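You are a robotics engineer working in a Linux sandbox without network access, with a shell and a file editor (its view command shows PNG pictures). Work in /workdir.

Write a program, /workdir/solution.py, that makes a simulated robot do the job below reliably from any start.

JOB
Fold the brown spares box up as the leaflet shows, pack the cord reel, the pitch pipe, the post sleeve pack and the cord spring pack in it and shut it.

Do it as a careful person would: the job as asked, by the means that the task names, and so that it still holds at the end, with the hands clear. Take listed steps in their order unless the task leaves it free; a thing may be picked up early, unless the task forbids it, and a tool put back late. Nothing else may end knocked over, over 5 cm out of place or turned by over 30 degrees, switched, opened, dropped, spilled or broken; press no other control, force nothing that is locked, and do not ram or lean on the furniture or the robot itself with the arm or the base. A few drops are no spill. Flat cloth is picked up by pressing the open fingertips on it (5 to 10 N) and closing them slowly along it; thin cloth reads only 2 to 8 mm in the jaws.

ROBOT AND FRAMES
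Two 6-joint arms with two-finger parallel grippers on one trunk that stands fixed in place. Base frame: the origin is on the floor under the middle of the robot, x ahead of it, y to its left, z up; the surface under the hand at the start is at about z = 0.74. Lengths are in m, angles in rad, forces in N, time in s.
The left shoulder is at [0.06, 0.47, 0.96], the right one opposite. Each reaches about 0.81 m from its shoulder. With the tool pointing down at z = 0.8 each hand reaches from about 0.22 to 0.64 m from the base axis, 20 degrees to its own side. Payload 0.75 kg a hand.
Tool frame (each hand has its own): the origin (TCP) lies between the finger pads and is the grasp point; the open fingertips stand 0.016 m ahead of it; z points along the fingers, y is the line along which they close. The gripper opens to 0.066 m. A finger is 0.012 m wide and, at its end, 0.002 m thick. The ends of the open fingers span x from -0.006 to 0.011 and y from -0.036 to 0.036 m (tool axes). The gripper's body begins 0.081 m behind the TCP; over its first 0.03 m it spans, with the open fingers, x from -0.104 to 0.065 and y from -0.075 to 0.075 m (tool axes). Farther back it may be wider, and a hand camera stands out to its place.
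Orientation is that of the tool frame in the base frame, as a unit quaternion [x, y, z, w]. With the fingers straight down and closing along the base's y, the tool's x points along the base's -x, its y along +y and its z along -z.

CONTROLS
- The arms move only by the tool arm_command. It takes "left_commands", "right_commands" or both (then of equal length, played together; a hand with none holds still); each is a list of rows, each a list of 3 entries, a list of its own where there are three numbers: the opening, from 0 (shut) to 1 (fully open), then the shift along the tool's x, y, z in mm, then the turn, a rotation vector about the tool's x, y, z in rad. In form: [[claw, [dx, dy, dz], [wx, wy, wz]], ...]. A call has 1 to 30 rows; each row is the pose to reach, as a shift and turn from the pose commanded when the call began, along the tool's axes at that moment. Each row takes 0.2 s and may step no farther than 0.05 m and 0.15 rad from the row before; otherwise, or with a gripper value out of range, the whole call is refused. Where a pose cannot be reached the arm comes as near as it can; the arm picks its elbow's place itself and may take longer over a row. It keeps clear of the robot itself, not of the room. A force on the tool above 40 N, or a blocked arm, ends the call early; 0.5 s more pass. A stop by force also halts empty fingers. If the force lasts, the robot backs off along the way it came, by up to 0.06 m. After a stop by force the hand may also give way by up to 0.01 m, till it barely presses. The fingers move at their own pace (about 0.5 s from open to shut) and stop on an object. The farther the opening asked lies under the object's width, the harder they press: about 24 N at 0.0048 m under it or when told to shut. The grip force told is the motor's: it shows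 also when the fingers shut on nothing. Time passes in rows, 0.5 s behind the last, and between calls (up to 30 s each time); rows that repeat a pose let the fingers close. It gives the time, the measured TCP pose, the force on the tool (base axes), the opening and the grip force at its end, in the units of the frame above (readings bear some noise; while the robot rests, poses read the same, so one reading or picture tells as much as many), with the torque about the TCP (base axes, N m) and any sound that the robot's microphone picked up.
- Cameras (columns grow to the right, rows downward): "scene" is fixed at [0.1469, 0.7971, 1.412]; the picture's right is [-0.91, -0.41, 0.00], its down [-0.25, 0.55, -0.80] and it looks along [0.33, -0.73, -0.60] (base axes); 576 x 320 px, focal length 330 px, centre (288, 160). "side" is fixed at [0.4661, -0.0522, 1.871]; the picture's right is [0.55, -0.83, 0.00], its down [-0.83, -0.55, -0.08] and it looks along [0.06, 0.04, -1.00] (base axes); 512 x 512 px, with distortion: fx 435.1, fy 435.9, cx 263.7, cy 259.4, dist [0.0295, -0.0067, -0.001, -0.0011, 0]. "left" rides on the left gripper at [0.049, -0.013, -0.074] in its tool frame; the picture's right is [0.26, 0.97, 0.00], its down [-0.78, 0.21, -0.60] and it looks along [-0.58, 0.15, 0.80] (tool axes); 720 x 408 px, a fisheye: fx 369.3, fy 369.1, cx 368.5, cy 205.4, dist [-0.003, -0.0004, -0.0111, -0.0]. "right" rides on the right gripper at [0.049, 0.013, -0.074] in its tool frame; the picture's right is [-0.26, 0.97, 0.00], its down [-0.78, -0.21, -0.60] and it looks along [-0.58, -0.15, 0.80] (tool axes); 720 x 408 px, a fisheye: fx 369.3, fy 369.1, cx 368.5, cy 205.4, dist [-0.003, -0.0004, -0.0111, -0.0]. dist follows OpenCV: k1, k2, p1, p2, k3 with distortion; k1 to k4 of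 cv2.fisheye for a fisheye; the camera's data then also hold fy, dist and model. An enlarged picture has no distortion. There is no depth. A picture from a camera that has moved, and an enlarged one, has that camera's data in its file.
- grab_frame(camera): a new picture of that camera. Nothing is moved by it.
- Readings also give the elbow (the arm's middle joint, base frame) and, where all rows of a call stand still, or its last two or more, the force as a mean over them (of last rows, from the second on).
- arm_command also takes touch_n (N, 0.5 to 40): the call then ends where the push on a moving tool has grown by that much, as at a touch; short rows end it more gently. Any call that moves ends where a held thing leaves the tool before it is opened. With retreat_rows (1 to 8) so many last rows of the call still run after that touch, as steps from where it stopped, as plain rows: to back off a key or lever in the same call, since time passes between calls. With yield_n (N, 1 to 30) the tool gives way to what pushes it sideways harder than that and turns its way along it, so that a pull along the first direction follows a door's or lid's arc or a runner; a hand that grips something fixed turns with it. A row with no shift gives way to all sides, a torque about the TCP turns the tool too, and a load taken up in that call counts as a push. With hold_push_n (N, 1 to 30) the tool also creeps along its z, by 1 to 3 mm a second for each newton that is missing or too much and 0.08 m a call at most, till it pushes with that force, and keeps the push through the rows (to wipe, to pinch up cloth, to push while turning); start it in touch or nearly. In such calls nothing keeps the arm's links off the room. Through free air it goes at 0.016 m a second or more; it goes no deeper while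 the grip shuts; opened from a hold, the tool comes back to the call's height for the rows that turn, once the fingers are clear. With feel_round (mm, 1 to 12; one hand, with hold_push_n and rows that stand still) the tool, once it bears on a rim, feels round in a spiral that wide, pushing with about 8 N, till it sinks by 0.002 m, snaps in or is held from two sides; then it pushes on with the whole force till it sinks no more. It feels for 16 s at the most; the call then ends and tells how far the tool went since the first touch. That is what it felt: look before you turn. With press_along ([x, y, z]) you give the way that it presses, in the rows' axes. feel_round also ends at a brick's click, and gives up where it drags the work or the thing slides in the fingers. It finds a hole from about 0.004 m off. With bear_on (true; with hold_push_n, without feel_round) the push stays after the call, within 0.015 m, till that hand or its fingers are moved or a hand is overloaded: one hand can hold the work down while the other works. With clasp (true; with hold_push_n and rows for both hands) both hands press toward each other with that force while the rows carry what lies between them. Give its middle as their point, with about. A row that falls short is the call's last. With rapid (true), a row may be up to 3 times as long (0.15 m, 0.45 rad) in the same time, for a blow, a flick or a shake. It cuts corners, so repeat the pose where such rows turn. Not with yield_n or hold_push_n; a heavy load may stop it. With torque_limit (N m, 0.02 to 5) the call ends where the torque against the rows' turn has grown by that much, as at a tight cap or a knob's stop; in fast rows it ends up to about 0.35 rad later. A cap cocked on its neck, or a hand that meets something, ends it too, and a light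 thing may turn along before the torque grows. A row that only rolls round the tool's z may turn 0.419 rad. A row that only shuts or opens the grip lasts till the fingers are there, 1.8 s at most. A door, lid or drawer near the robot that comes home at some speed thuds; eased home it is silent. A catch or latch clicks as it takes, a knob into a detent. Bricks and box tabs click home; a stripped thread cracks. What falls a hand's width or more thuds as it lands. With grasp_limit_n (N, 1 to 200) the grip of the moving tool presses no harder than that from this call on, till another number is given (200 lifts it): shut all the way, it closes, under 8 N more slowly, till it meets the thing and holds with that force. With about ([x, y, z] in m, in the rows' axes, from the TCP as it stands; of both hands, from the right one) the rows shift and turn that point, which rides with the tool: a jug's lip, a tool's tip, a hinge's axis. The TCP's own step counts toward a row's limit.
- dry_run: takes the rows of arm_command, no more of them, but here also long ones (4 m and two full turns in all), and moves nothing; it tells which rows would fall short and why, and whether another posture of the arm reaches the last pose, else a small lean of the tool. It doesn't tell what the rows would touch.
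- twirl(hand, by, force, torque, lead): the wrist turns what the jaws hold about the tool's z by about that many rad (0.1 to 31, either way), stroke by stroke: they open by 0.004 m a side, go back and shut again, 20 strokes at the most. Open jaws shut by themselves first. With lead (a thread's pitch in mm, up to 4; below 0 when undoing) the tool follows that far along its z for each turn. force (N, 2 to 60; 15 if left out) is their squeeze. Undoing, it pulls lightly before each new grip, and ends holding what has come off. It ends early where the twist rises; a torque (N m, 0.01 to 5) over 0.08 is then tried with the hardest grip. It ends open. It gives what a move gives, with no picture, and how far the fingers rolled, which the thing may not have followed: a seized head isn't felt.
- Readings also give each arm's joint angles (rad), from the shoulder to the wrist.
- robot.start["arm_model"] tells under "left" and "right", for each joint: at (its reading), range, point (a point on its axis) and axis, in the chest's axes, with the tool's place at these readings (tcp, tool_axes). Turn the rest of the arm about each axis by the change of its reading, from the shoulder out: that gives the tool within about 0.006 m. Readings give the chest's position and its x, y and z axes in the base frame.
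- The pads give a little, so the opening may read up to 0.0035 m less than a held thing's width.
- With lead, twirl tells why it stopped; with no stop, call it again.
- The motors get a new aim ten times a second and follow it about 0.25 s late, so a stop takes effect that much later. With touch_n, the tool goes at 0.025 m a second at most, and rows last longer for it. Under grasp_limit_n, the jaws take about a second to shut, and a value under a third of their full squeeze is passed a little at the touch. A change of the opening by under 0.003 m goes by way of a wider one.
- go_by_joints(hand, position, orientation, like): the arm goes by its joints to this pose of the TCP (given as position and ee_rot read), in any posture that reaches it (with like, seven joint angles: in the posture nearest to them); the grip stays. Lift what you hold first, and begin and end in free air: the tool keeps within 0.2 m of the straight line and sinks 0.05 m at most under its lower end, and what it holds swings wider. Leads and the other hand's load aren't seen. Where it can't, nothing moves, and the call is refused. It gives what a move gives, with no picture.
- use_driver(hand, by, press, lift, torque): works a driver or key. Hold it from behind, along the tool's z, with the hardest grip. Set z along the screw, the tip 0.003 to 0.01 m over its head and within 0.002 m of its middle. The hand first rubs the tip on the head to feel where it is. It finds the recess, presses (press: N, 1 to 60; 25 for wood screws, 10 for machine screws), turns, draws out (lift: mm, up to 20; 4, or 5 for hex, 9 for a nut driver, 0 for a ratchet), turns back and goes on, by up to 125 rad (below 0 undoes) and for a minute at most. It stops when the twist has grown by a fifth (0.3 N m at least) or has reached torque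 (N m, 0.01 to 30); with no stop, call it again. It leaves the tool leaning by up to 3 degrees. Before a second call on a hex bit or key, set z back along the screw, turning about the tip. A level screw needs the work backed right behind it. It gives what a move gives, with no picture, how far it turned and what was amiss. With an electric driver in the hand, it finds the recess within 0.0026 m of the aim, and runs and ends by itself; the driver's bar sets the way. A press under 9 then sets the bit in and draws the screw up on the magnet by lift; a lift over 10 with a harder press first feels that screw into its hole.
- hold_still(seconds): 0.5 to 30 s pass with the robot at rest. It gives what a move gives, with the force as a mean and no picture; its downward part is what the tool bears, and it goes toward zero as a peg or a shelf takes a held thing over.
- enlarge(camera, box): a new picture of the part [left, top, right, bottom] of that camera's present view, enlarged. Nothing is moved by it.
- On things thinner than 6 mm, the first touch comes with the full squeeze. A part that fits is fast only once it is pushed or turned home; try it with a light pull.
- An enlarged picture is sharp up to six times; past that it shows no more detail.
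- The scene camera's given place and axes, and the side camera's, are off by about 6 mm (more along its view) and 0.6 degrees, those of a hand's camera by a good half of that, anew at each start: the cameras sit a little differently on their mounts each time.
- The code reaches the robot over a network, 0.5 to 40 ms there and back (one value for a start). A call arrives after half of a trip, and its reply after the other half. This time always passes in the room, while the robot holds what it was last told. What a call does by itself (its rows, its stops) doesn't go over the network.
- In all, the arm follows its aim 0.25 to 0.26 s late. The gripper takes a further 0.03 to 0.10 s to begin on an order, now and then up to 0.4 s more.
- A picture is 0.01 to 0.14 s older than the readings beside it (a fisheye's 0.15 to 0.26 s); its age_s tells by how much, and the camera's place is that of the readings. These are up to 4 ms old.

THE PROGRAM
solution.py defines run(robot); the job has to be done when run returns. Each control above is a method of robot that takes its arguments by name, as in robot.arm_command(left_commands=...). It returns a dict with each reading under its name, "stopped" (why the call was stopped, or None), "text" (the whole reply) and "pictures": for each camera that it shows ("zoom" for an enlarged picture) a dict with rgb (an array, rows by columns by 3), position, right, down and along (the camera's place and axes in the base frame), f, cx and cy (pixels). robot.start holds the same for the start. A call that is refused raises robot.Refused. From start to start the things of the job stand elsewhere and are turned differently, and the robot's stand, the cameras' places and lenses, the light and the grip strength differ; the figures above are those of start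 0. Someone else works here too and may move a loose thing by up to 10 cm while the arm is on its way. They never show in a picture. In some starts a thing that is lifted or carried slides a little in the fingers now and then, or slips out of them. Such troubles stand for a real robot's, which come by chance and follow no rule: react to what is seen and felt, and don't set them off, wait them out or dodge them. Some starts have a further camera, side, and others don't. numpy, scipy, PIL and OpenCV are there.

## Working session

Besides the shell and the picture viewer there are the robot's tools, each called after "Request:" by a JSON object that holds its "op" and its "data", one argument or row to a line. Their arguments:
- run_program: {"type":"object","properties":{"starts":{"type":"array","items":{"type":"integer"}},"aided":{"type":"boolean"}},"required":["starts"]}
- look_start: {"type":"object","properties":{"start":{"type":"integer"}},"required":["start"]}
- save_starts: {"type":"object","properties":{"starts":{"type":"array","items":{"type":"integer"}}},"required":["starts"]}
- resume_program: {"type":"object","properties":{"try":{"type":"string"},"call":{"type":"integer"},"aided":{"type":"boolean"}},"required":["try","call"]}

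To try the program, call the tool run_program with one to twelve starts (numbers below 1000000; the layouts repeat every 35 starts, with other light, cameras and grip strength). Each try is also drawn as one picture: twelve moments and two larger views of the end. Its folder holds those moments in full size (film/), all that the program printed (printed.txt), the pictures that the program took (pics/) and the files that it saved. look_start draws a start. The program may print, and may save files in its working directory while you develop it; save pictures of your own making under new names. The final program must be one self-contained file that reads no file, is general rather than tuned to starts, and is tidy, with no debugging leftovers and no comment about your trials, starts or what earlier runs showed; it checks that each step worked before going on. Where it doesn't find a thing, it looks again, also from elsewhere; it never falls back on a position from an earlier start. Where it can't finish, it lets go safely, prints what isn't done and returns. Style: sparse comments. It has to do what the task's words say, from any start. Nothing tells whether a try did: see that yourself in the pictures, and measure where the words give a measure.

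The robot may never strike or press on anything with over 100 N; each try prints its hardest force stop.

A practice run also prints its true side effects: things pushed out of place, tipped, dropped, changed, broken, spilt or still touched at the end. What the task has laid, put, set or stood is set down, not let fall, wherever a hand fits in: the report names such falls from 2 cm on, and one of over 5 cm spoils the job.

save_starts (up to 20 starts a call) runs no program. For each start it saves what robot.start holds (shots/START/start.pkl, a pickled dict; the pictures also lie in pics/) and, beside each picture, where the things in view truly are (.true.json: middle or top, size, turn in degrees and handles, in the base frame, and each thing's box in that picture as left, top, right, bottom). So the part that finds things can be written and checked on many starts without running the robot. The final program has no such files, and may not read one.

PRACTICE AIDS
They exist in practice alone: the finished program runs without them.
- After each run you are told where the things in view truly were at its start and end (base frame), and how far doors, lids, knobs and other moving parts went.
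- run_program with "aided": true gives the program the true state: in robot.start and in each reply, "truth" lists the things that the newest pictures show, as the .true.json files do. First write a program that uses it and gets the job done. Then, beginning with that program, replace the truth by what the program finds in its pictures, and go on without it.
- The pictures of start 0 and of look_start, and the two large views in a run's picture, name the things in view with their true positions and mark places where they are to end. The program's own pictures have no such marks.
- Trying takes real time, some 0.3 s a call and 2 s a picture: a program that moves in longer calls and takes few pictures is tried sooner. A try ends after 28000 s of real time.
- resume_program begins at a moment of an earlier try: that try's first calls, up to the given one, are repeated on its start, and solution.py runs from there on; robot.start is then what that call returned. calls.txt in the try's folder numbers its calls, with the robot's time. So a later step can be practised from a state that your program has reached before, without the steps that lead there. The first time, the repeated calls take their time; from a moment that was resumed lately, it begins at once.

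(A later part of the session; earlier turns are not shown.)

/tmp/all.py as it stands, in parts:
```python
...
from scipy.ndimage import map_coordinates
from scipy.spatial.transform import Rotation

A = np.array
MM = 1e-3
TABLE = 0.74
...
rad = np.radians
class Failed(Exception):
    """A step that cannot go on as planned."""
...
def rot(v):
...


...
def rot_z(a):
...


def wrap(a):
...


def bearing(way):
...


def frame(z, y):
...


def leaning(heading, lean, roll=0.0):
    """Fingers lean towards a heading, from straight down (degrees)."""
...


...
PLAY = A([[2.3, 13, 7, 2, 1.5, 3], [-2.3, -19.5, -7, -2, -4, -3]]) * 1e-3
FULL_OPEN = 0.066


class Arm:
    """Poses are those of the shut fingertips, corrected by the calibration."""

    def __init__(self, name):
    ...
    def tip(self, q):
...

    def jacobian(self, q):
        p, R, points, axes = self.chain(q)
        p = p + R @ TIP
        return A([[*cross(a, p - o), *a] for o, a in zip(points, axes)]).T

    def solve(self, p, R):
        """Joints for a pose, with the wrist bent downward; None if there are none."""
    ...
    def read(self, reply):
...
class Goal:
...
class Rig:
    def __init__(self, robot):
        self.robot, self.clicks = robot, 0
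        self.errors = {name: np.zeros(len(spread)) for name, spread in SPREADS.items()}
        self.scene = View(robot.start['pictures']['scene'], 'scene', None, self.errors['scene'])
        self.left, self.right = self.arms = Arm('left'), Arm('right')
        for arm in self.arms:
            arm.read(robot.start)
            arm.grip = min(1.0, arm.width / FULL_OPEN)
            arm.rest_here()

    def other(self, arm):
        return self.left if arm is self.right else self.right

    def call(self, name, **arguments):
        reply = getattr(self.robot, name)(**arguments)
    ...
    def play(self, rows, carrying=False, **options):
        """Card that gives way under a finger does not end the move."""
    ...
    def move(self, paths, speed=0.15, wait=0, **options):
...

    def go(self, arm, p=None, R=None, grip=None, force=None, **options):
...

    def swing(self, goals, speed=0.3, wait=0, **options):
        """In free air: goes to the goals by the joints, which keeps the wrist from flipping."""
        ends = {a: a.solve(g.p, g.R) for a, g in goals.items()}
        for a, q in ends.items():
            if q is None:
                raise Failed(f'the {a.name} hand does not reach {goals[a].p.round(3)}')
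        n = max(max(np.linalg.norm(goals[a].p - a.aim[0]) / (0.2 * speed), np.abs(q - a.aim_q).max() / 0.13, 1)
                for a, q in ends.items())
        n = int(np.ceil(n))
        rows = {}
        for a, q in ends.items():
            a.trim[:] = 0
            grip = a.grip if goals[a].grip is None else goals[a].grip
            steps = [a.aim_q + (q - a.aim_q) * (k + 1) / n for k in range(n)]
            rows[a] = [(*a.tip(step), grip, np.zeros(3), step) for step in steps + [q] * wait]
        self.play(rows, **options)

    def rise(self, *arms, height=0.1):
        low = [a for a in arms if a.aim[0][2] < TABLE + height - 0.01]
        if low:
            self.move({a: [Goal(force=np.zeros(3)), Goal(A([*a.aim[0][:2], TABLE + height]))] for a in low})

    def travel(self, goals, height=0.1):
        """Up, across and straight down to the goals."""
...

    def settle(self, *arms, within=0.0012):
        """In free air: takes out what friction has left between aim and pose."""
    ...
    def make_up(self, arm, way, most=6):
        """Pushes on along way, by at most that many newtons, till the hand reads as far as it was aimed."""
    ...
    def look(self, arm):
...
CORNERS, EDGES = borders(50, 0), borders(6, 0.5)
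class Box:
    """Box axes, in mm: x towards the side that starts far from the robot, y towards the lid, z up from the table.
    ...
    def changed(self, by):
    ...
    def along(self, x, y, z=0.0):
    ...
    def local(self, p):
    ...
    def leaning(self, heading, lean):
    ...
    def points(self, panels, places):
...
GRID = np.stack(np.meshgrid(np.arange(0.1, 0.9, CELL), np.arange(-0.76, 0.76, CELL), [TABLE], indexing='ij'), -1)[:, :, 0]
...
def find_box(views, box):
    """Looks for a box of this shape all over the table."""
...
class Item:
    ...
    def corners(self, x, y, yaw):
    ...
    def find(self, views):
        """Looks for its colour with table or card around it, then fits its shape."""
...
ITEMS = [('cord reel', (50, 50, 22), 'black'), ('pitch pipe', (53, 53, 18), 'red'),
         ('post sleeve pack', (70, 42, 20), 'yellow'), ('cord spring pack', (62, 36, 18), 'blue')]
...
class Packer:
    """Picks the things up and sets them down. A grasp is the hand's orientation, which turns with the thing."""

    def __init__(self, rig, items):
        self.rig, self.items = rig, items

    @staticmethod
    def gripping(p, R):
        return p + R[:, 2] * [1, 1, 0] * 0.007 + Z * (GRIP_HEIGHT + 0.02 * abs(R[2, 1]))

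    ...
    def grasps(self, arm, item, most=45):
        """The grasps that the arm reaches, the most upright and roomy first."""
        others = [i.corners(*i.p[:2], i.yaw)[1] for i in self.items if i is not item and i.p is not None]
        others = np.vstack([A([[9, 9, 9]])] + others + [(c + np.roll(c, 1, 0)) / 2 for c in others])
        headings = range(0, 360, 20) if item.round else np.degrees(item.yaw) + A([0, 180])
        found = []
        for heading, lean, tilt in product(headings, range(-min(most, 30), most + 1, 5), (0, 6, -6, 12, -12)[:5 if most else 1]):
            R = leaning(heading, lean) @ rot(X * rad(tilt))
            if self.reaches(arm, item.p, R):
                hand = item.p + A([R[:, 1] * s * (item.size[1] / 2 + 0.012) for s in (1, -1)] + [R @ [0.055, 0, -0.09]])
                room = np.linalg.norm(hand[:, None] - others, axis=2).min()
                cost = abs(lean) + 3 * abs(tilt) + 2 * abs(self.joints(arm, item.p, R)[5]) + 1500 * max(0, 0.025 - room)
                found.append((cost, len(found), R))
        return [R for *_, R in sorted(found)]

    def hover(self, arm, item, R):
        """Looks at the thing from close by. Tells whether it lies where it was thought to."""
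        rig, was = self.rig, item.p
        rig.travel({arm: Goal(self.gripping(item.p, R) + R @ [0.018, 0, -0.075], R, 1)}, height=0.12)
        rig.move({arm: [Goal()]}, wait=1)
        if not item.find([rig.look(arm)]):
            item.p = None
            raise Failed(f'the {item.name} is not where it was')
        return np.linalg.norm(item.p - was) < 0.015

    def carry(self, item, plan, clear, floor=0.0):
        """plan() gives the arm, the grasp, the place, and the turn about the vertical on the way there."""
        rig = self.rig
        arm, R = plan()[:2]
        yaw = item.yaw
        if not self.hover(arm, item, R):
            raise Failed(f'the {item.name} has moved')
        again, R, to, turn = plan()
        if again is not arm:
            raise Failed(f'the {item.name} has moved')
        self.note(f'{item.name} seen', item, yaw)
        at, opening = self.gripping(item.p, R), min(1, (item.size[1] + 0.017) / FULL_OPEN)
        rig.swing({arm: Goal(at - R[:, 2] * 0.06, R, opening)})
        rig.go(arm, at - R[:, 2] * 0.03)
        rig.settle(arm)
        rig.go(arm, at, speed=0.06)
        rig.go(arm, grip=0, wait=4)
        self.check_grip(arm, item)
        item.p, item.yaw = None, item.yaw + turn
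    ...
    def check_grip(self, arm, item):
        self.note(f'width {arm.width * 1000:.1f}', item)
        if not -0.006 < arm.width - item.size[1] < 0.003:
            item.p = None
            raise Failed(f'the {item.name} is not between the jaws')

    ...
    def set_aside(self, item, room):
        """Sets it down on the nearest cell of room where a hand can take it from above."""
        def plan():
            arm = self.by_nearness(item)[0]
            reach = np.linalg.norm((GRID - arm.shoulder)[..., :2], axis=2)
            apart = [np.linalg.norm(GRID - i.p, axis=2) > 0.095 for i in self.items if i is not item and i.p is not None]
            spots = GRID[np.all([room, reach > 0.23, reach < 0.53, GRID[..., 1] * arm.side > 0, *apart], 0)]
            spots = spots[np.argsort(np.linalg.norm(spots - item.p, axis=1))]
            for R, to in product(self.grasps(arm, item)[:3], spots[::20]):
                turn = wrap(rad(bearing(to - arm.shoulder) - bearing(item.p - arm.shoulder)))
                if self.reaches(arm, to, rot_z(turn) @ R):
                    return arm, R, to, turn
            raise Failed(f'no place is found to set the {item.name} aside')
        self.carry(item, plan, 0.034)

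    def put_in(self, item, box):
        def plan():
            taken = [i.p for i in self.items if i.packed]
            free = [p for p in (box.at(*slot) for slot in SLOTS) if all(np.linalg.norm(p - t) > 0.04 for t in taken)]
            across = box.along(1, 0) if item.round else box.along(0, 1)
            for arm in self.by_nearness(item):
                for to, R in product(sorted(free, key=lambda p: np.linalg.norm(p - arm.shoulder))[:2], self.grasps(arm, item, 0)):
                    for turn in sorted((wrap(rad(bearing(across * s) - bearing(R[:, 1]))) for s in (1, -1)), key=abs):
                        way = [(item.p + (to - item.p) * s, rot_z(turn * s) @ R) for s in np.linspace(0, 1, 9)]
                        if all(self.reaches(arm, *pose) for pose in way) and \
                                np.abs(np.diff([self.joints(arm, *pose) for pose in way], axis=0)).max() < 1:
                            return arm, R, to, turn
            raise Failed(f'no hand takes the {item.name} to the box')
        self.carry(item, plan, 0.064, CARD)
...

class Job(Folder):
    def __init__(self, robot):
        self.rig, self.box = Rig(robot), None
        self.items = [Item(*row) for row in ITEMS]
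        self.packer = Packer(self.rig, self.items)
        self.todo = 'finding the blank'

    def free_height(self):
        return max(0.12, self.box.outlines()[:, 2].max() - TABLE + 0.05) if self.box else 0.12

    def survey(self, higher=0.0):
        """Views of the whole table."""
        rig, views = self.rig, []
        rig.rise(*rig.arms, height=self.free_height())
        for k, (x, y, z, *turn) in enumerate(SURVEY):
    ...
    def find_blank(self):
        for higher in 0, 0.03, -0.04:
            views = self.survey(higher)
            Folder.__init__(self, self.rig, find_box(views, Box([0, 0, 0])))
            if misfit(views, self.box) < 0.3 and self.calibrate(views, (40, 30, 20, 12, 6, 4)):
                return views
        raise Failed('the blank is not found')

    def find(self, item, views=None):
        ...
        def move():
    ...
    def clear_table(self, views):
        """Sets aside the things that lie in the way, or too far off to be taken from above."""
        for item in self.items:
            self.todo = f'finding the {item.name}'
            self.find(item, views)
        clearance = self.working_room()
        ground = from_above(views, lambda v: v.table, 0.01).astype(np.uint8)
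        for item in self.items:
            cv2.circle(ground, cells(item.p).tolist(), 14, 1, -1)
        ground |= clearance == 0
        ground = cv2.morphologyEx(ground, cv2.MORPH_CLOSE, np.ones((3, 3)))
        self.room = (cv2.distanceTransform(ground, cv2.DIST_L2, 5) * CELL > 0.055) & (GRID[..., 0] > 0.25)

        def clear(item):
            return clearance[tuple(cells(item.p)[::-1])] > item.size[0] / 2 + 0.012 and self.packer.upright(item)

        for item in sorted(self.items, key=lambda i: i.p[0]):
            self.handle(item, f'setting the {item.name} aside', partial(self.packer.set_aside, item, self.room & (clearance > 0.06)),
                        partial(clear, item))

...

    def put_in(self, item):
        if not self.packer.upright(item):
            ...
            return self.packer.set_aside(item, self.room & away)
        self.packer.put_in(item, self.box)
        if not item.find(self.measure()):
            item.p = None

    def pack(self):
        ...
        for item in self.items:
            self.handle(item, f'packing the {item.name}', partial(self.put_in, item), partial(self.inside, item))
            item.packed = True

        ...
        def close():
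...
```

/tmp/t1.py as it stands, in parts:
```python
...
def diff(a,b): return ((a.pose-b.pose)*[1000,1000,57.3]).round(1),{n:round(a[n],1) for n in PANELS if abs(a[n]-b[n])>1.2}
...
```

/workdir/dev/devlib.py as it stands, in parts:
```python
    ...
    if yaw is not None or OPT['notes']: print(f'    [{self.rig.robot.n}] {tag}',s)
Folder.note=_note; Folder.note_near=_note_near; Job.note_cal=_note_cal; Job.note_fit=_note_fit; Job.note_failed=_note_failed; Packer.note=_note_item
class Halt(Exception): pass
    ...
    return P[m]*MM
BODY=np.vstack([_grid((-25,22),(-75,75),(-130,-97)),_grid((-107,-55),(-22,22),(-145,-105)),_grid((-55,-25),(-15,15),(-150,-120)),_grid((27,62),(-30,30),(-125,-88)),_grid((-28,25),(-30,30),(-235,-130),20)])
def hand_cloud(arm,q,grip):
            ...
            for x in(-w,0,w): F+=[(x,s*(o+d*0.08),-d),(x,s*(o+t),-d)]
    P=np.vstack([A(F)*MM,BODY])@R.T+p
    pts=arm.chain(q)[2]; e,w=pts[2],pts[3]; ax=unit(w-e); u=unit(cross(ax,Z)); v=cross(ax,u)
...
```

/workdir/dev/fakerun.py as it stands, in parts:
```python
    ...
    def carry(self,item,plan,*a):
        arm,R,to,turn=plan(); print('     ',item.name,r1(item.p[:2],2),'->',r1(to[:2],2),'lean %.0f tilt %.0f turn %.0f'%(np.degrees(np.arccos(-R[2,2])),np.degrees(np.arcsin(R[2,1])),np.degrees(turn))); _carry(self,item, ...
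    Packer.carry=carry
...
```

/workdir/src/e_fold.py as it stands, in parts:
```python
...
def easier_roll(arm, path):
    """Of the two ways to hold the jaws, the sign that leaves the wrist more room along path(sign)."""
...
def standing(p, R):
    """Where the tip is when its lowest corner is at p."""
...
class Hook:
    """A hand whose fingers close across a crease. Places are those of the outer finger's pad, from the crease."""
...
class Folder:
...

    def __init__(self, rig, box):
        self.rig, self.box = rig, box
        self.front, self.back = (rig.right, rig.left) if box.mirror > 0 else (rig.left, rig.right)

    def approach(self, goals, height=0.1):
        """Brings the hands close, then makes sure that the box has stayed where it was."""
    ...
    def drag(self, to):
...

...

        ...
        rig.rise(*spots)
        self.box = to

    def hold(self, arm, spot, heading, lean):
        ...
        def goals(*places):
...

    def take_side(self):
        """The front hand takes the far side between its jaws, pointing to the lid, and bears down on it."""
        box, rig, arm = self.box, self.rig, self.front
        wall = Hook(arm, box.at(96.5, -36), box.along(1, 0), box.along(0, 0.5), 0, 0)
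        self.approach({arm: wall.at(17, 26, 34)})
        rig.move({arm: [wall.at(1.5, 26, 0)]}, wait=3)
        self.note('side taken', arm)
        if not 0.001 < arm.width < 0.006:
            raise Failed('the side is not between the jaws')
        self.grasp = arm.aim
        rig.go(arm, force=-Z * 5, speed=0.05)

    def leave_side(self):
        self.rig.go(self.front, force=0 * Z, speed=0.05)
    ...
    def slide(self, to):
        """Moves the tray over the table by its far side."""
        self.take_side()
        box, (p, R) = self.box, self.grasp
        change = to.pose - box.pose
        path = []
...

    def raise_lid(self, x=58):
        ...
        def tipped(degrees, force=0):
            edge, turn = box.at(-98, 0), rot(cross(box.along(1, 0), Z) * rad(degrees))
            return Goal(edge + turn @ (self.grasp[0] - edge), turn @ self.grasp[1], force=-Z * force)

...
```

```bash
cd /workdir; python3 - <<'E'
s=open('/workdir/src/a_base.py').read()
s=s.replace("from scipy.spatial.transform","from scipy.spatial.distance import cdist\nfrom scipy.spatial.transform")
open('/workdir/src/a_base.py','w').write(s)
s=open('/workdir/src/b_arm.py').read()
s=s.replace("""FULL_OPEN = 0.066
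""","""FULL_OPEN = 0.066
# fingers, rail, both cameras and wrist, as spans in mm from the fingertips
BLOCKS = [((-15, 15), (-45, 45), (-75, -30)), ((-25, 22), (-75, 75), (-130, -97)), ((-107, -55), (-22, 22), (-145, -105)),
          ((27, 62), (-30, 30), (-125, -88)), ((-28, 25), (-30, 30), (-235, -130))]
BODY = A([p for block in BLOCKS for p in product(*(np.linspace(a, b, 2 + (b - a) // 30) for a, b in block))]) * MM
""")
s=s.replace("""    def jacobian(self, q):""","""    def body(self, q):
        p, R = self.tip(q)
        return BODY @ R.T + p

    def jacobian(self, q):""")
a=s.index("    def swing("); b=s.index("    def rise(")
s=s[:a]+'''    def swing(self, goals, wait=0):
        """In free air: goes to the goals by the joints. One hand waits if the two would come close."""
        steps = {}
        for a, g in goals.items():
            q = a.solve(g.p, g.R)
            if q is None:
                raise Failed(f'the {a.name} hand does not reach {g.p.round(3)}')
            n = max(np.linalg.norm(g.p - a.aim[0]) / 0.045, np.abs(q - a.aim_q).max() / 0.12, 1)
            steps[a] = np.linspace(a.aim_q, q, int(np.ceil(n)) + 1)
            a.trim[:] = 0
        longest = max(map(len, steps.values()))

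        def timed(late, delay):
            return {a: [s[np.clip(k - delay * (a is late), 0, len(s) - 1)] for k in range(1, longest + delay + wait)]
                    for a, s in steps.items()}

        def room(path):
            return min(0.04, *(cdist(*map(Arm.body, path, row)).min() for row in zip(*path.values())))

        path = timed(None, 0)
        if len(goals) > 1 and room(path) < 0.04:
            path = max([path] + [timed(a, delay) for delay in (longest // 2, longest) for a in goals], key=room)
        grips = {a: a.grip if g.grip is None else g.grip for a, g in goals.items()}
        self.play({a: [(*a.tip(q), grips[a], np.zeros(3), q) for q in path[a]] for a in goals})

'''+s[b:]
open('/workdir/src/b_arm.py','w').write(s)

s=open('/workdir/src/e_fold.py').read()
s=s.replace('''    def take_side(self):
        """The front hand takes the far side between its jaws, pointing to the lid, and bears down on it."""
        box, rig, arm = self.box, self.rig, self.front
        wall = Hook(arm, box.at(96.5, -36), box.along(1, 0), box.along(0, 0.5), 0, 0)
        self.approach({arm: wall.at(17, 26, 34)})
        rig.move({arm: [wall.at(1.5, 26, 0)]}, wait=3)
''','''    def side_grasp(self, box, sign):
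        R = frame(box.along(0, 0.5, -1), box.along(sign, 0))
        return Goal(standing(box.at(96.5, -36, 26), R), R, 0, 0 * Z)

    def take_side(self, later=()):
        """The front hand takes the far side between its jaws, pointing to the lid, and bears down on it."""
        rig, arm = self.rig, self.front
        sign = easier_roll(arm, lambda sign: [self.side_grasp(b, sign) for b in (self.box, *later)])
        grasp = self.side_grasp(self.box, sign)
        self.approach({arm: Goal(grasp.p, grasp.R, 0.55)})
        rig.move({arm: [grasp]}, wait=3)
''').replace("""        self.grasp = arm.aim
        rig.go(arm, force=-Z * 5, speed=0.05)
""","""        rig.go(arm, force=-Z * 5, speed=0.05)
        return sign
""")
a=s.index("        self.take_side()\n        box, (p, R) = self.box, self.grasp"); b=s.index("        self.box = to\n        self.leave_side()")
s=s[:a]+'''        way = [self.box.changed((to.state - self.box.state) * share) for share in np.linspace(0, 1, 7)]
        sign = self.take_side(way)
        self.rig.move({self.front: [self.side_grasp(b, sign) for b in way]}, speed=0.08, wait=1, carrying=True)
'''+s[b:]
s=s.replace("return Goal(edge + turn @ (self.grasp[0] - edge), turn @ self.grasp[1], force=-Z * force)","return Goal(edge + turn @ (grasp.p - edge), turn @ grasp.R, force=-Z * force)")
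s=s.replace("        self.take_side()\n        rig.travel({arm: hook.at(272, 22, 0)})\n","        grasp = self.side_grasp(box, self.take_side())\n        rig.travel({arm: hook.at(272, 22, 0)})\n")
s=s.replace('''    def __init__(self, rig, box):
        self.rig, self.box = rig, box
        self.front, self.back = (rig.right, rig.left) if box.mirror > 0 else (rig.left, rig.right)
''','''    def __init__(self, robot):
        self.rig, self.box = Rig(robot), None

    @property
    def front(self):
        return self.rig.right if self.box.mirror > 0 else self.rig.left

    @property
    def back(self):
        return self.rig.left if self.box.mirror > 0 else self.rig.right
''')
open('/workdir/src/e_fold.py','w').write(s)
s=open('/workdir/src/b_arm.py').read()
s=s.replace("""    def other(self, arm):
        return self.left if arm is self.right else self.right

""","")
open('/workdir/src/b_arm.py','w').write(s)
s=open('/workdir/src/g_job.py').read()
s=s.replace('''class Job(Folder):
    def __init__(self, robot):
        self.rig, self.box = Rig(robot), None
        self.items = [Item(*row) for row in ITEMS]
        self.packer = Packer(self.rig, self.items)
        self.todo = 'finding the blank'
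''','''class Job(Packer):
    todo = 'finding the blank'
''').replace("Folder.__init__(self, self.rig, find_box(views, Box([0, 0, 0])))","self.box = find_box(views, Box([0, 0, 0]))")
s=s.replace("self.packer.set_aside","self.set_aside").replace("self.packer.upright","self.upright").replace("    def put_in(self, item):","    def pack_one(self, item):").replace("self.packer.put_in(item, self.box)","self.put_in(item)").replace("partial(self.put_in, item)","partial(self.pack_one, item)")
open('/workdir/src/g_job.py','w').write(s)
s=open('/workdir/dev/devlib.py').read()
s=s.replace("Packer.note=_note_item","Packer.note_item=_note_item").replace("BODY=np.vstack","DBODY=np.vstack").replace("A(F)*MM,BODY]","A(F)*MM,DBODY]")
open('/workdir/dev/devlib.py','w').write(s)
s=open('/workdir/dev/fakerun.py').read()
s=s.replace("Packer.note=","Packer.note_item=").replace("arm,R,to,turn=plan();","arm,R,route,turn=plan(); to=route[-1];")
open('/workdir/dev/fakerun.py','w').write(s)
E
cat > src/f_pack.py <<'E'
# ---------------------------------------------------------------- packing

OVER_THINGS, OVER_WALLS = 0.034, 0.064
SLOTS = [(x, y) for y in (34, -34) for x in (43, -43)]


def gripping(p, R):
    """Where the fingertips are when they hold a thing whose foot is at p."""
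    return p + R[:, 2] * [1, 1, 0] * 0.007 + Z * (0.005 + 0.02 * abs(R[2, 1]))


def carries(arm, R, route, turn):
    """Whether the arm follows the route without a jump, turning the thing on the first leg."""
    poses = [(route[0] + (route[1] - route[0]) * s, rot_z(turn * s) @ R) for s in np.linspace(0, 1, 9)]
    joints = [arm.solve(gripping(p, R), R) for p, R in poses + [(p, poses[-1][1]) for p in route[2:]]]
    return all(q is not None and q[2] > 0.55 and abs(q[5]) < 2.8 for q in joints) and np.abs(np.diff(joints, axis=0)).max() < 1


class Packer(Folder):
    """Picks the things up and sets them down. A grasp is the hand's orientation, which turns with the thing."""

    def __init__(self, robot):
        super().__init__(robot)
        self.items = [Item(*row) for row in ITEMS]

    def others(self, item):
        return [i for i in self.items if i is not item and i.p is not None]

    def grasps(self, arm, item, most=45):
        """The grasps that the arm reaches, the most upright and roomy first."""
        tops = [i.corners(*i.p[:2], i.yaw)[1] for i in self.others(item)]
        card = self.box.points(*EDGES[:2])[::3]
        near = np.vstack([[Z * 9], card[card[:, 2] > TABLE + 0.01], *tops, *((c + np.roll(c, 1, 0)) / 2 for c in tops)])
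        headings = range(0, 360, 20) if item.round else np.degrees(item.yaw) + A([0, 180])
        found = []
        for heading, lean, tilt in product(headings, range(-min(most, 30), most + 1, 5), (0, 6, -6, 12, -12)[:5 if most else 1]):
            R = leaning(heading, lean) @ rot(X * rad(tilt))
            joints = [arm.solve(gripping(item.p + Z * up, R), R) for up in (0, 0.12)]
            if all(q is not None and q[2] > 0.55 and abs(q[5]) < 2.8 for q in joints):
                tips = [item.p + Z * 0.015 + R[:, 1] * s * (item.size[1] / 2 + 0.012) for s in (1, -1)]
                room = cdist(np.vstack([tips, arm.body(joints[0])]), near).min()
                cost = abs(lean) + 3 * abs(tilt) + 2 * abs(joints[0][5]) + 1500 * max(0, 0.022 - room)
                found.append((cost, len(found), R))
        return [R for *_, R in sorted(found)]

    def carry(self, item, plan):
        """plan() gives the arm, the grasp, the route of the thing's foot, and its turn about the vertical."""
        rig, was = self.rig, item.p
        arm, R = plan()[:2]
        rig.travel({arm: Goal(gripping(item.p, R) + R @ [0.018, 0, -0.075], R, 1)}, height=0.12)
        rig.move({arm: [Goal()]}, wait=1)
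        if not item.find([rig.look(arm)]):
            item.p = None
            raise Failed(f'the {item.name} is not where it was')
        self.note_item(f'{item.name} seen', item, 0)
        if np.linalg.norm(item.p - was) > 0.015:
            raise Failed(f'the {item.name} has moved')

        arm, R, route, turn = plan()
        at, opening = gripping(item.p, R), min(1, (item.size[1] + 0.017) / FULL_OPEN)
        rig.swing({arm: Goal(at - R[:, 2] * 0.06, R, opening)})
        rig.go(arm, at - R[:, 2] * 0.03)
        rig.settle(arm)
        rig.go(arm, at, speed=0.06)
        rig.go(arm, grip=0, wait=4)
        item.p, down = None, rot_z(turn) @ R
        self.check_grip(arm, item)
        rig.move({arm: [Goal(at + Z * 0.01), Goal(gripping(route[0], R))]}, speed=0.06, carrying=True)
        rig.move({arm: [Goal(gripping(p, down), down) for p in route[1:-1]]}, speed=0.12, carrying=True)
        rig.settle(arm, within=0.002)
        self.check_grip(arm, item)
        rig.go(arm, gripping(route[-1], down), force=-Z, speed=0.06, carrying=True, wait=1)
        rig.make_up(arm, -Z, 3)
        self.check_grip(arm, item)
        rig.go(arm, grip=(item.size[1] + 0.009) / FULL_OPEN, force=0 * Z, wait=3)
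        item.p, item.yaw = A([*route[-1][:2], TABLE]), item.yaw + turn
        rig.go(arm, arm.aim[0] - down[:, 2] * 0.03, speed=0.08)
        rig.rise(arm, height=0.12)

    def check_grip(self, arm, item):
        self.note_item(f'width {arm.width * 1000:.1f}', item)
        if not -0.006 < arm.width - item.size[1] < 0.003:
            raise Failed(f'the {item.name} is not between the jaws')

    def by_nearness(self, item):
        return sorted(self.rig.arms, key=lambda a: np.linalg.norm(a.shoulder - item.p))

    def upright(self, item, within):
        arm = self.by_nearness(item)[0]
        return np.linalg.norm((item.p - arm.shoulder)[:2]) < within and bool(self.grasps(arm, item, 0))

    def set_aside(self, item, room):
        """Sets it down on the nearest cell of room where a hand can take it from above."""
        def plan():
            arm = self.by_nearness(item)[0]
            reach = np.linalg.norm((GRID - arm.shoulder)[..., :2], axis=2)
            apart = [np.linalg.norm(GRID - i.p, axis=2) > 0.095 for i in self.others(item)]
            spots = GRID[np.all([room, reach > 0.23, reach < 0.53, GRID[..., 1] * arm.side > 0, *apart], 0)]
            spots = spots[np.argsort(np.linalg.norm(spots - item.p, axis=1))]
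            for R, to in product(self.grasps(arm, item)[:3], spots[::20]):
                turn = wrap(rad(bearing(to - arm.shoulder) - bearing(item.p - arm.shoulder)))
                route = [item.p + Z * OVER_THINGS, to + Z * OVER_THINGS, to]
                if carries(arm, R, route, turn):
                    return arm, R, route, turn
            raise Failed(f'no place is found to set the {item.name} aside')
        self.carry(item, plan)

    def put_in(self, item):
        """Brings it in over a side, well in front of the wings, with the hand's large camera turned from the lid."""
        box = self.box

        def plan():
            taken = [i.p for i in self.others(item) if i.packed]
            free = [slot for slot in SLOTS if all(np.linalg.norm(box.at(*slot) - p) > 0.045 for p in taken)]
            across, side = box.along(1, 0) if item.round else box.along(0, 1), np.sign(box.local(item.p)[0])
            for arm in self.by_nearness(item):
                for (x, y), R in product(sorted(free, key=lambda slot: -slot[0] * side), self.grasps(arm, item, 0)):
                    route = [item.p + Z * OVER_THINGS, box.at(side * 155, -25) + Z * OVER_THINGS]
                    route += [box.at(*spot) + Z * OVER_WALLS for spot in ((side * 155, -25), (x, -25), (x, y))] + [box.at(x, y, 3)]
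                    for turn in sorted((wrap(rad(bearing(across * s) - bearing(R[:, 1]))) for s in (1, -1)), key=abs):
                        if rot_z(turn) @ R[:, 0] @ box.along(0, 1) > -0.5 and carries(arm, R, route, turn):
                            return arm, R, route, turn
            raise Failed(f'no hand takes the {item.name} to the box')
        self.carry(item, plan)


E
sed -i 's/and self.upright(item)$/and self.upright(item, 0.55)/; s/if not self.upright(item):/if not self.upright(item, 0.565):/' src/g_job.py
cat > fk.sh <<'E'
cat src/*.py > /tmp/all.py; python3 dev/fakerun.py "$@" 2>&1 | awk '/^\[|^start/{printf "\n%s",$0;next}{printf " |%s",$0}' | sed 's/  */ /g; s/real=[0-9]* //; s/ elbow=[0-9]*//; s/ low=[0-9]*//'; echo
E
chmod +x fk.sh; time ./fk.sh 5
```

```text
start 5 | handsS=90 plat=89 -foot=-447 q4=48 box=99
[10] t=34 setting the post sleeve pack aside | post sleeve pack [0.32 -0.3] -> [0.3 -0.34] lean 0 tilt 0 turn -5 | hands=144 plat=40 -foot=-377 q4=44 box=100 handsS=156
[24] t=51 setting the cord spring pack aside | cord spring pack [0.39 -0.31] -> [0.39 -0.37] lean 0 tilt 0 turn -9 | handsS=999 plat=113 -foot=-421 q4=59 box=93 hands=999
[37] t=65 moving the box into reach | handsS=46 plat=89 -foot=-476 q4=49 box=97 hands=109
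[49] t=97 lifting the far side | handsS=57 plat=150 -foot=-595 q4=23 box=85 hands=99
[62] t=120 lifting the near side | handsS=44 plat=19 -foot=-400 q4=48 box=91 hands=45
[75] t=142 folding the far side up | handsS=47 plat=128 -foot=-589 q4=52 box=43 hands=39
[84] t=166 folding the near side up | handsS=49 plat=20 -foot=-498 q4=66 box=52 hands=45
[93] t=188 folding the far front ear in | handsS=50 plat=158 -foot=-545 q4=58 box=60 hands=49
[103] t=213 folding the near front ear in | handsS=45 plat=62 -foot=-457 q4=41 box=57 hands=76
[115] t=248 rolling the front wall over | handsS=30 plat=212 -foot=-545 q4=74 box=49 hands=30
[135] t=282 pressing the tabs home | handsS=62 plat=168 -foot=-420 q4=105 box=48 hands=107
[142] t=292 folding the far back ear in | handsS=41 plat=158 -foot=-552 q4=61 box=59 hands=41
[155] t=331 folding the near back ear in | handsS=54 plat=62 -foot=-449 q4=42 box=56 hands=41
[168] t=369 moving the box into reach | handsS=68 plat=247 -foot=-537 q4=86 box=51 hands=139
[177] t=382 raising the back wall | handsS=68 plat=216 -foot=-535 q4=53 box=51 hands=69
[199] t=435 moving the box into reach | handsS=170 plat=217 -foot=-529 q4=86 box=51 hands=199
[208] t=448 folding the far wing in | handsS=105 plat=151 -foot=-517 q4=80 box=51 hands=47
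[226] t=486 folding the near wing in | handsS=110 plat=59 -foot=-511 q4=75 box=51 hands=79
[245] t=527 folding the flap in | handsS=102 plat=55 -foot=-511 q4=75 box=51 hands=94
[262] t=557 moving the box into reach | handsS=94 plat=66 -foot=-511 q4=33 box=51 hands=999
[271] t=574 packing the cord reel | cord reel [0.35 0.38] -> [0.42 0.04] lean 0 tilt 0 turn -160 | handsS=70 plat=90 -foot=-443 q4=51 box=45 hands=91
[286] t=601 packing the pitch pipe | pitch pipe [0.54 0.36] -> [0.36 0.04] lean 0 tilt 0 turn -160 | handsS=74 plat=72 -foot=-598 q4=87 box=88 hands=80
[301] t=628 packing the post sleeve pack | post sleeve pack [0.3 -0.34] -> [0.42 -0.04] lean 0 tilt 0 turn -4 | handsS=60 plat=40 -foot=-452 q4=44 box=52 hands=92
[315] t=649 packing the cord spring pack | cord spring pack [0.39 -0.37] -> [0.36 -0.04] lean 0 tilt 0 turn 26 | handsS=66 plat=102 -foot=-420 q4=59 box=103 hands=77
[329] t=669 moving the box into reach | handsS=94 plat=66 -foot=-511 q4=33 box=51 hands=146
[338] t=687 shutting the lid | handsS=44 plat=67 -foot=-476 q4=53 box=48 hands=85
[365] t=736 END
real	0m12.346s
user	0m12.313s
sys	0m0.143s
```

```bash
cd /workdir && ls && wc -l src/*.py dev/*.py && cat fk.sh
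```

```text
dev
fk.sh
lg.sh
log.sh
montage.py
pics
runs
shots
solution.py
src
start0
tab.py
v
    72 src/a_base.py
   324 src/b_arm.py
   117 src/c_box.py
   291 src/d_view.py
   444 src/e_fold.py
   126 src/f_pack.py
   240 src/g_job.py
    33 dev/calfit.py
    24 dev/cam.py
   198 dev/devlib.py
    35 dev/fakerun.py
    48 dev/fit0.py
    30 dev/kin.py
    21 dev/layouts.py
    70 dev/lib0.py
  2073 total
cat src/*.py > /tmp/all.py; python3 dev/fakerun.py "$@" 2>&1 | awk '/^\[|^start/{printf "\n%s",$0;next}{printf " |%s",$0}' | sed 's/  */ /g; s/real=[0-9]* //; s/ elbow=[0-9]*//; s/ low=[0-9]*//'; echo
```

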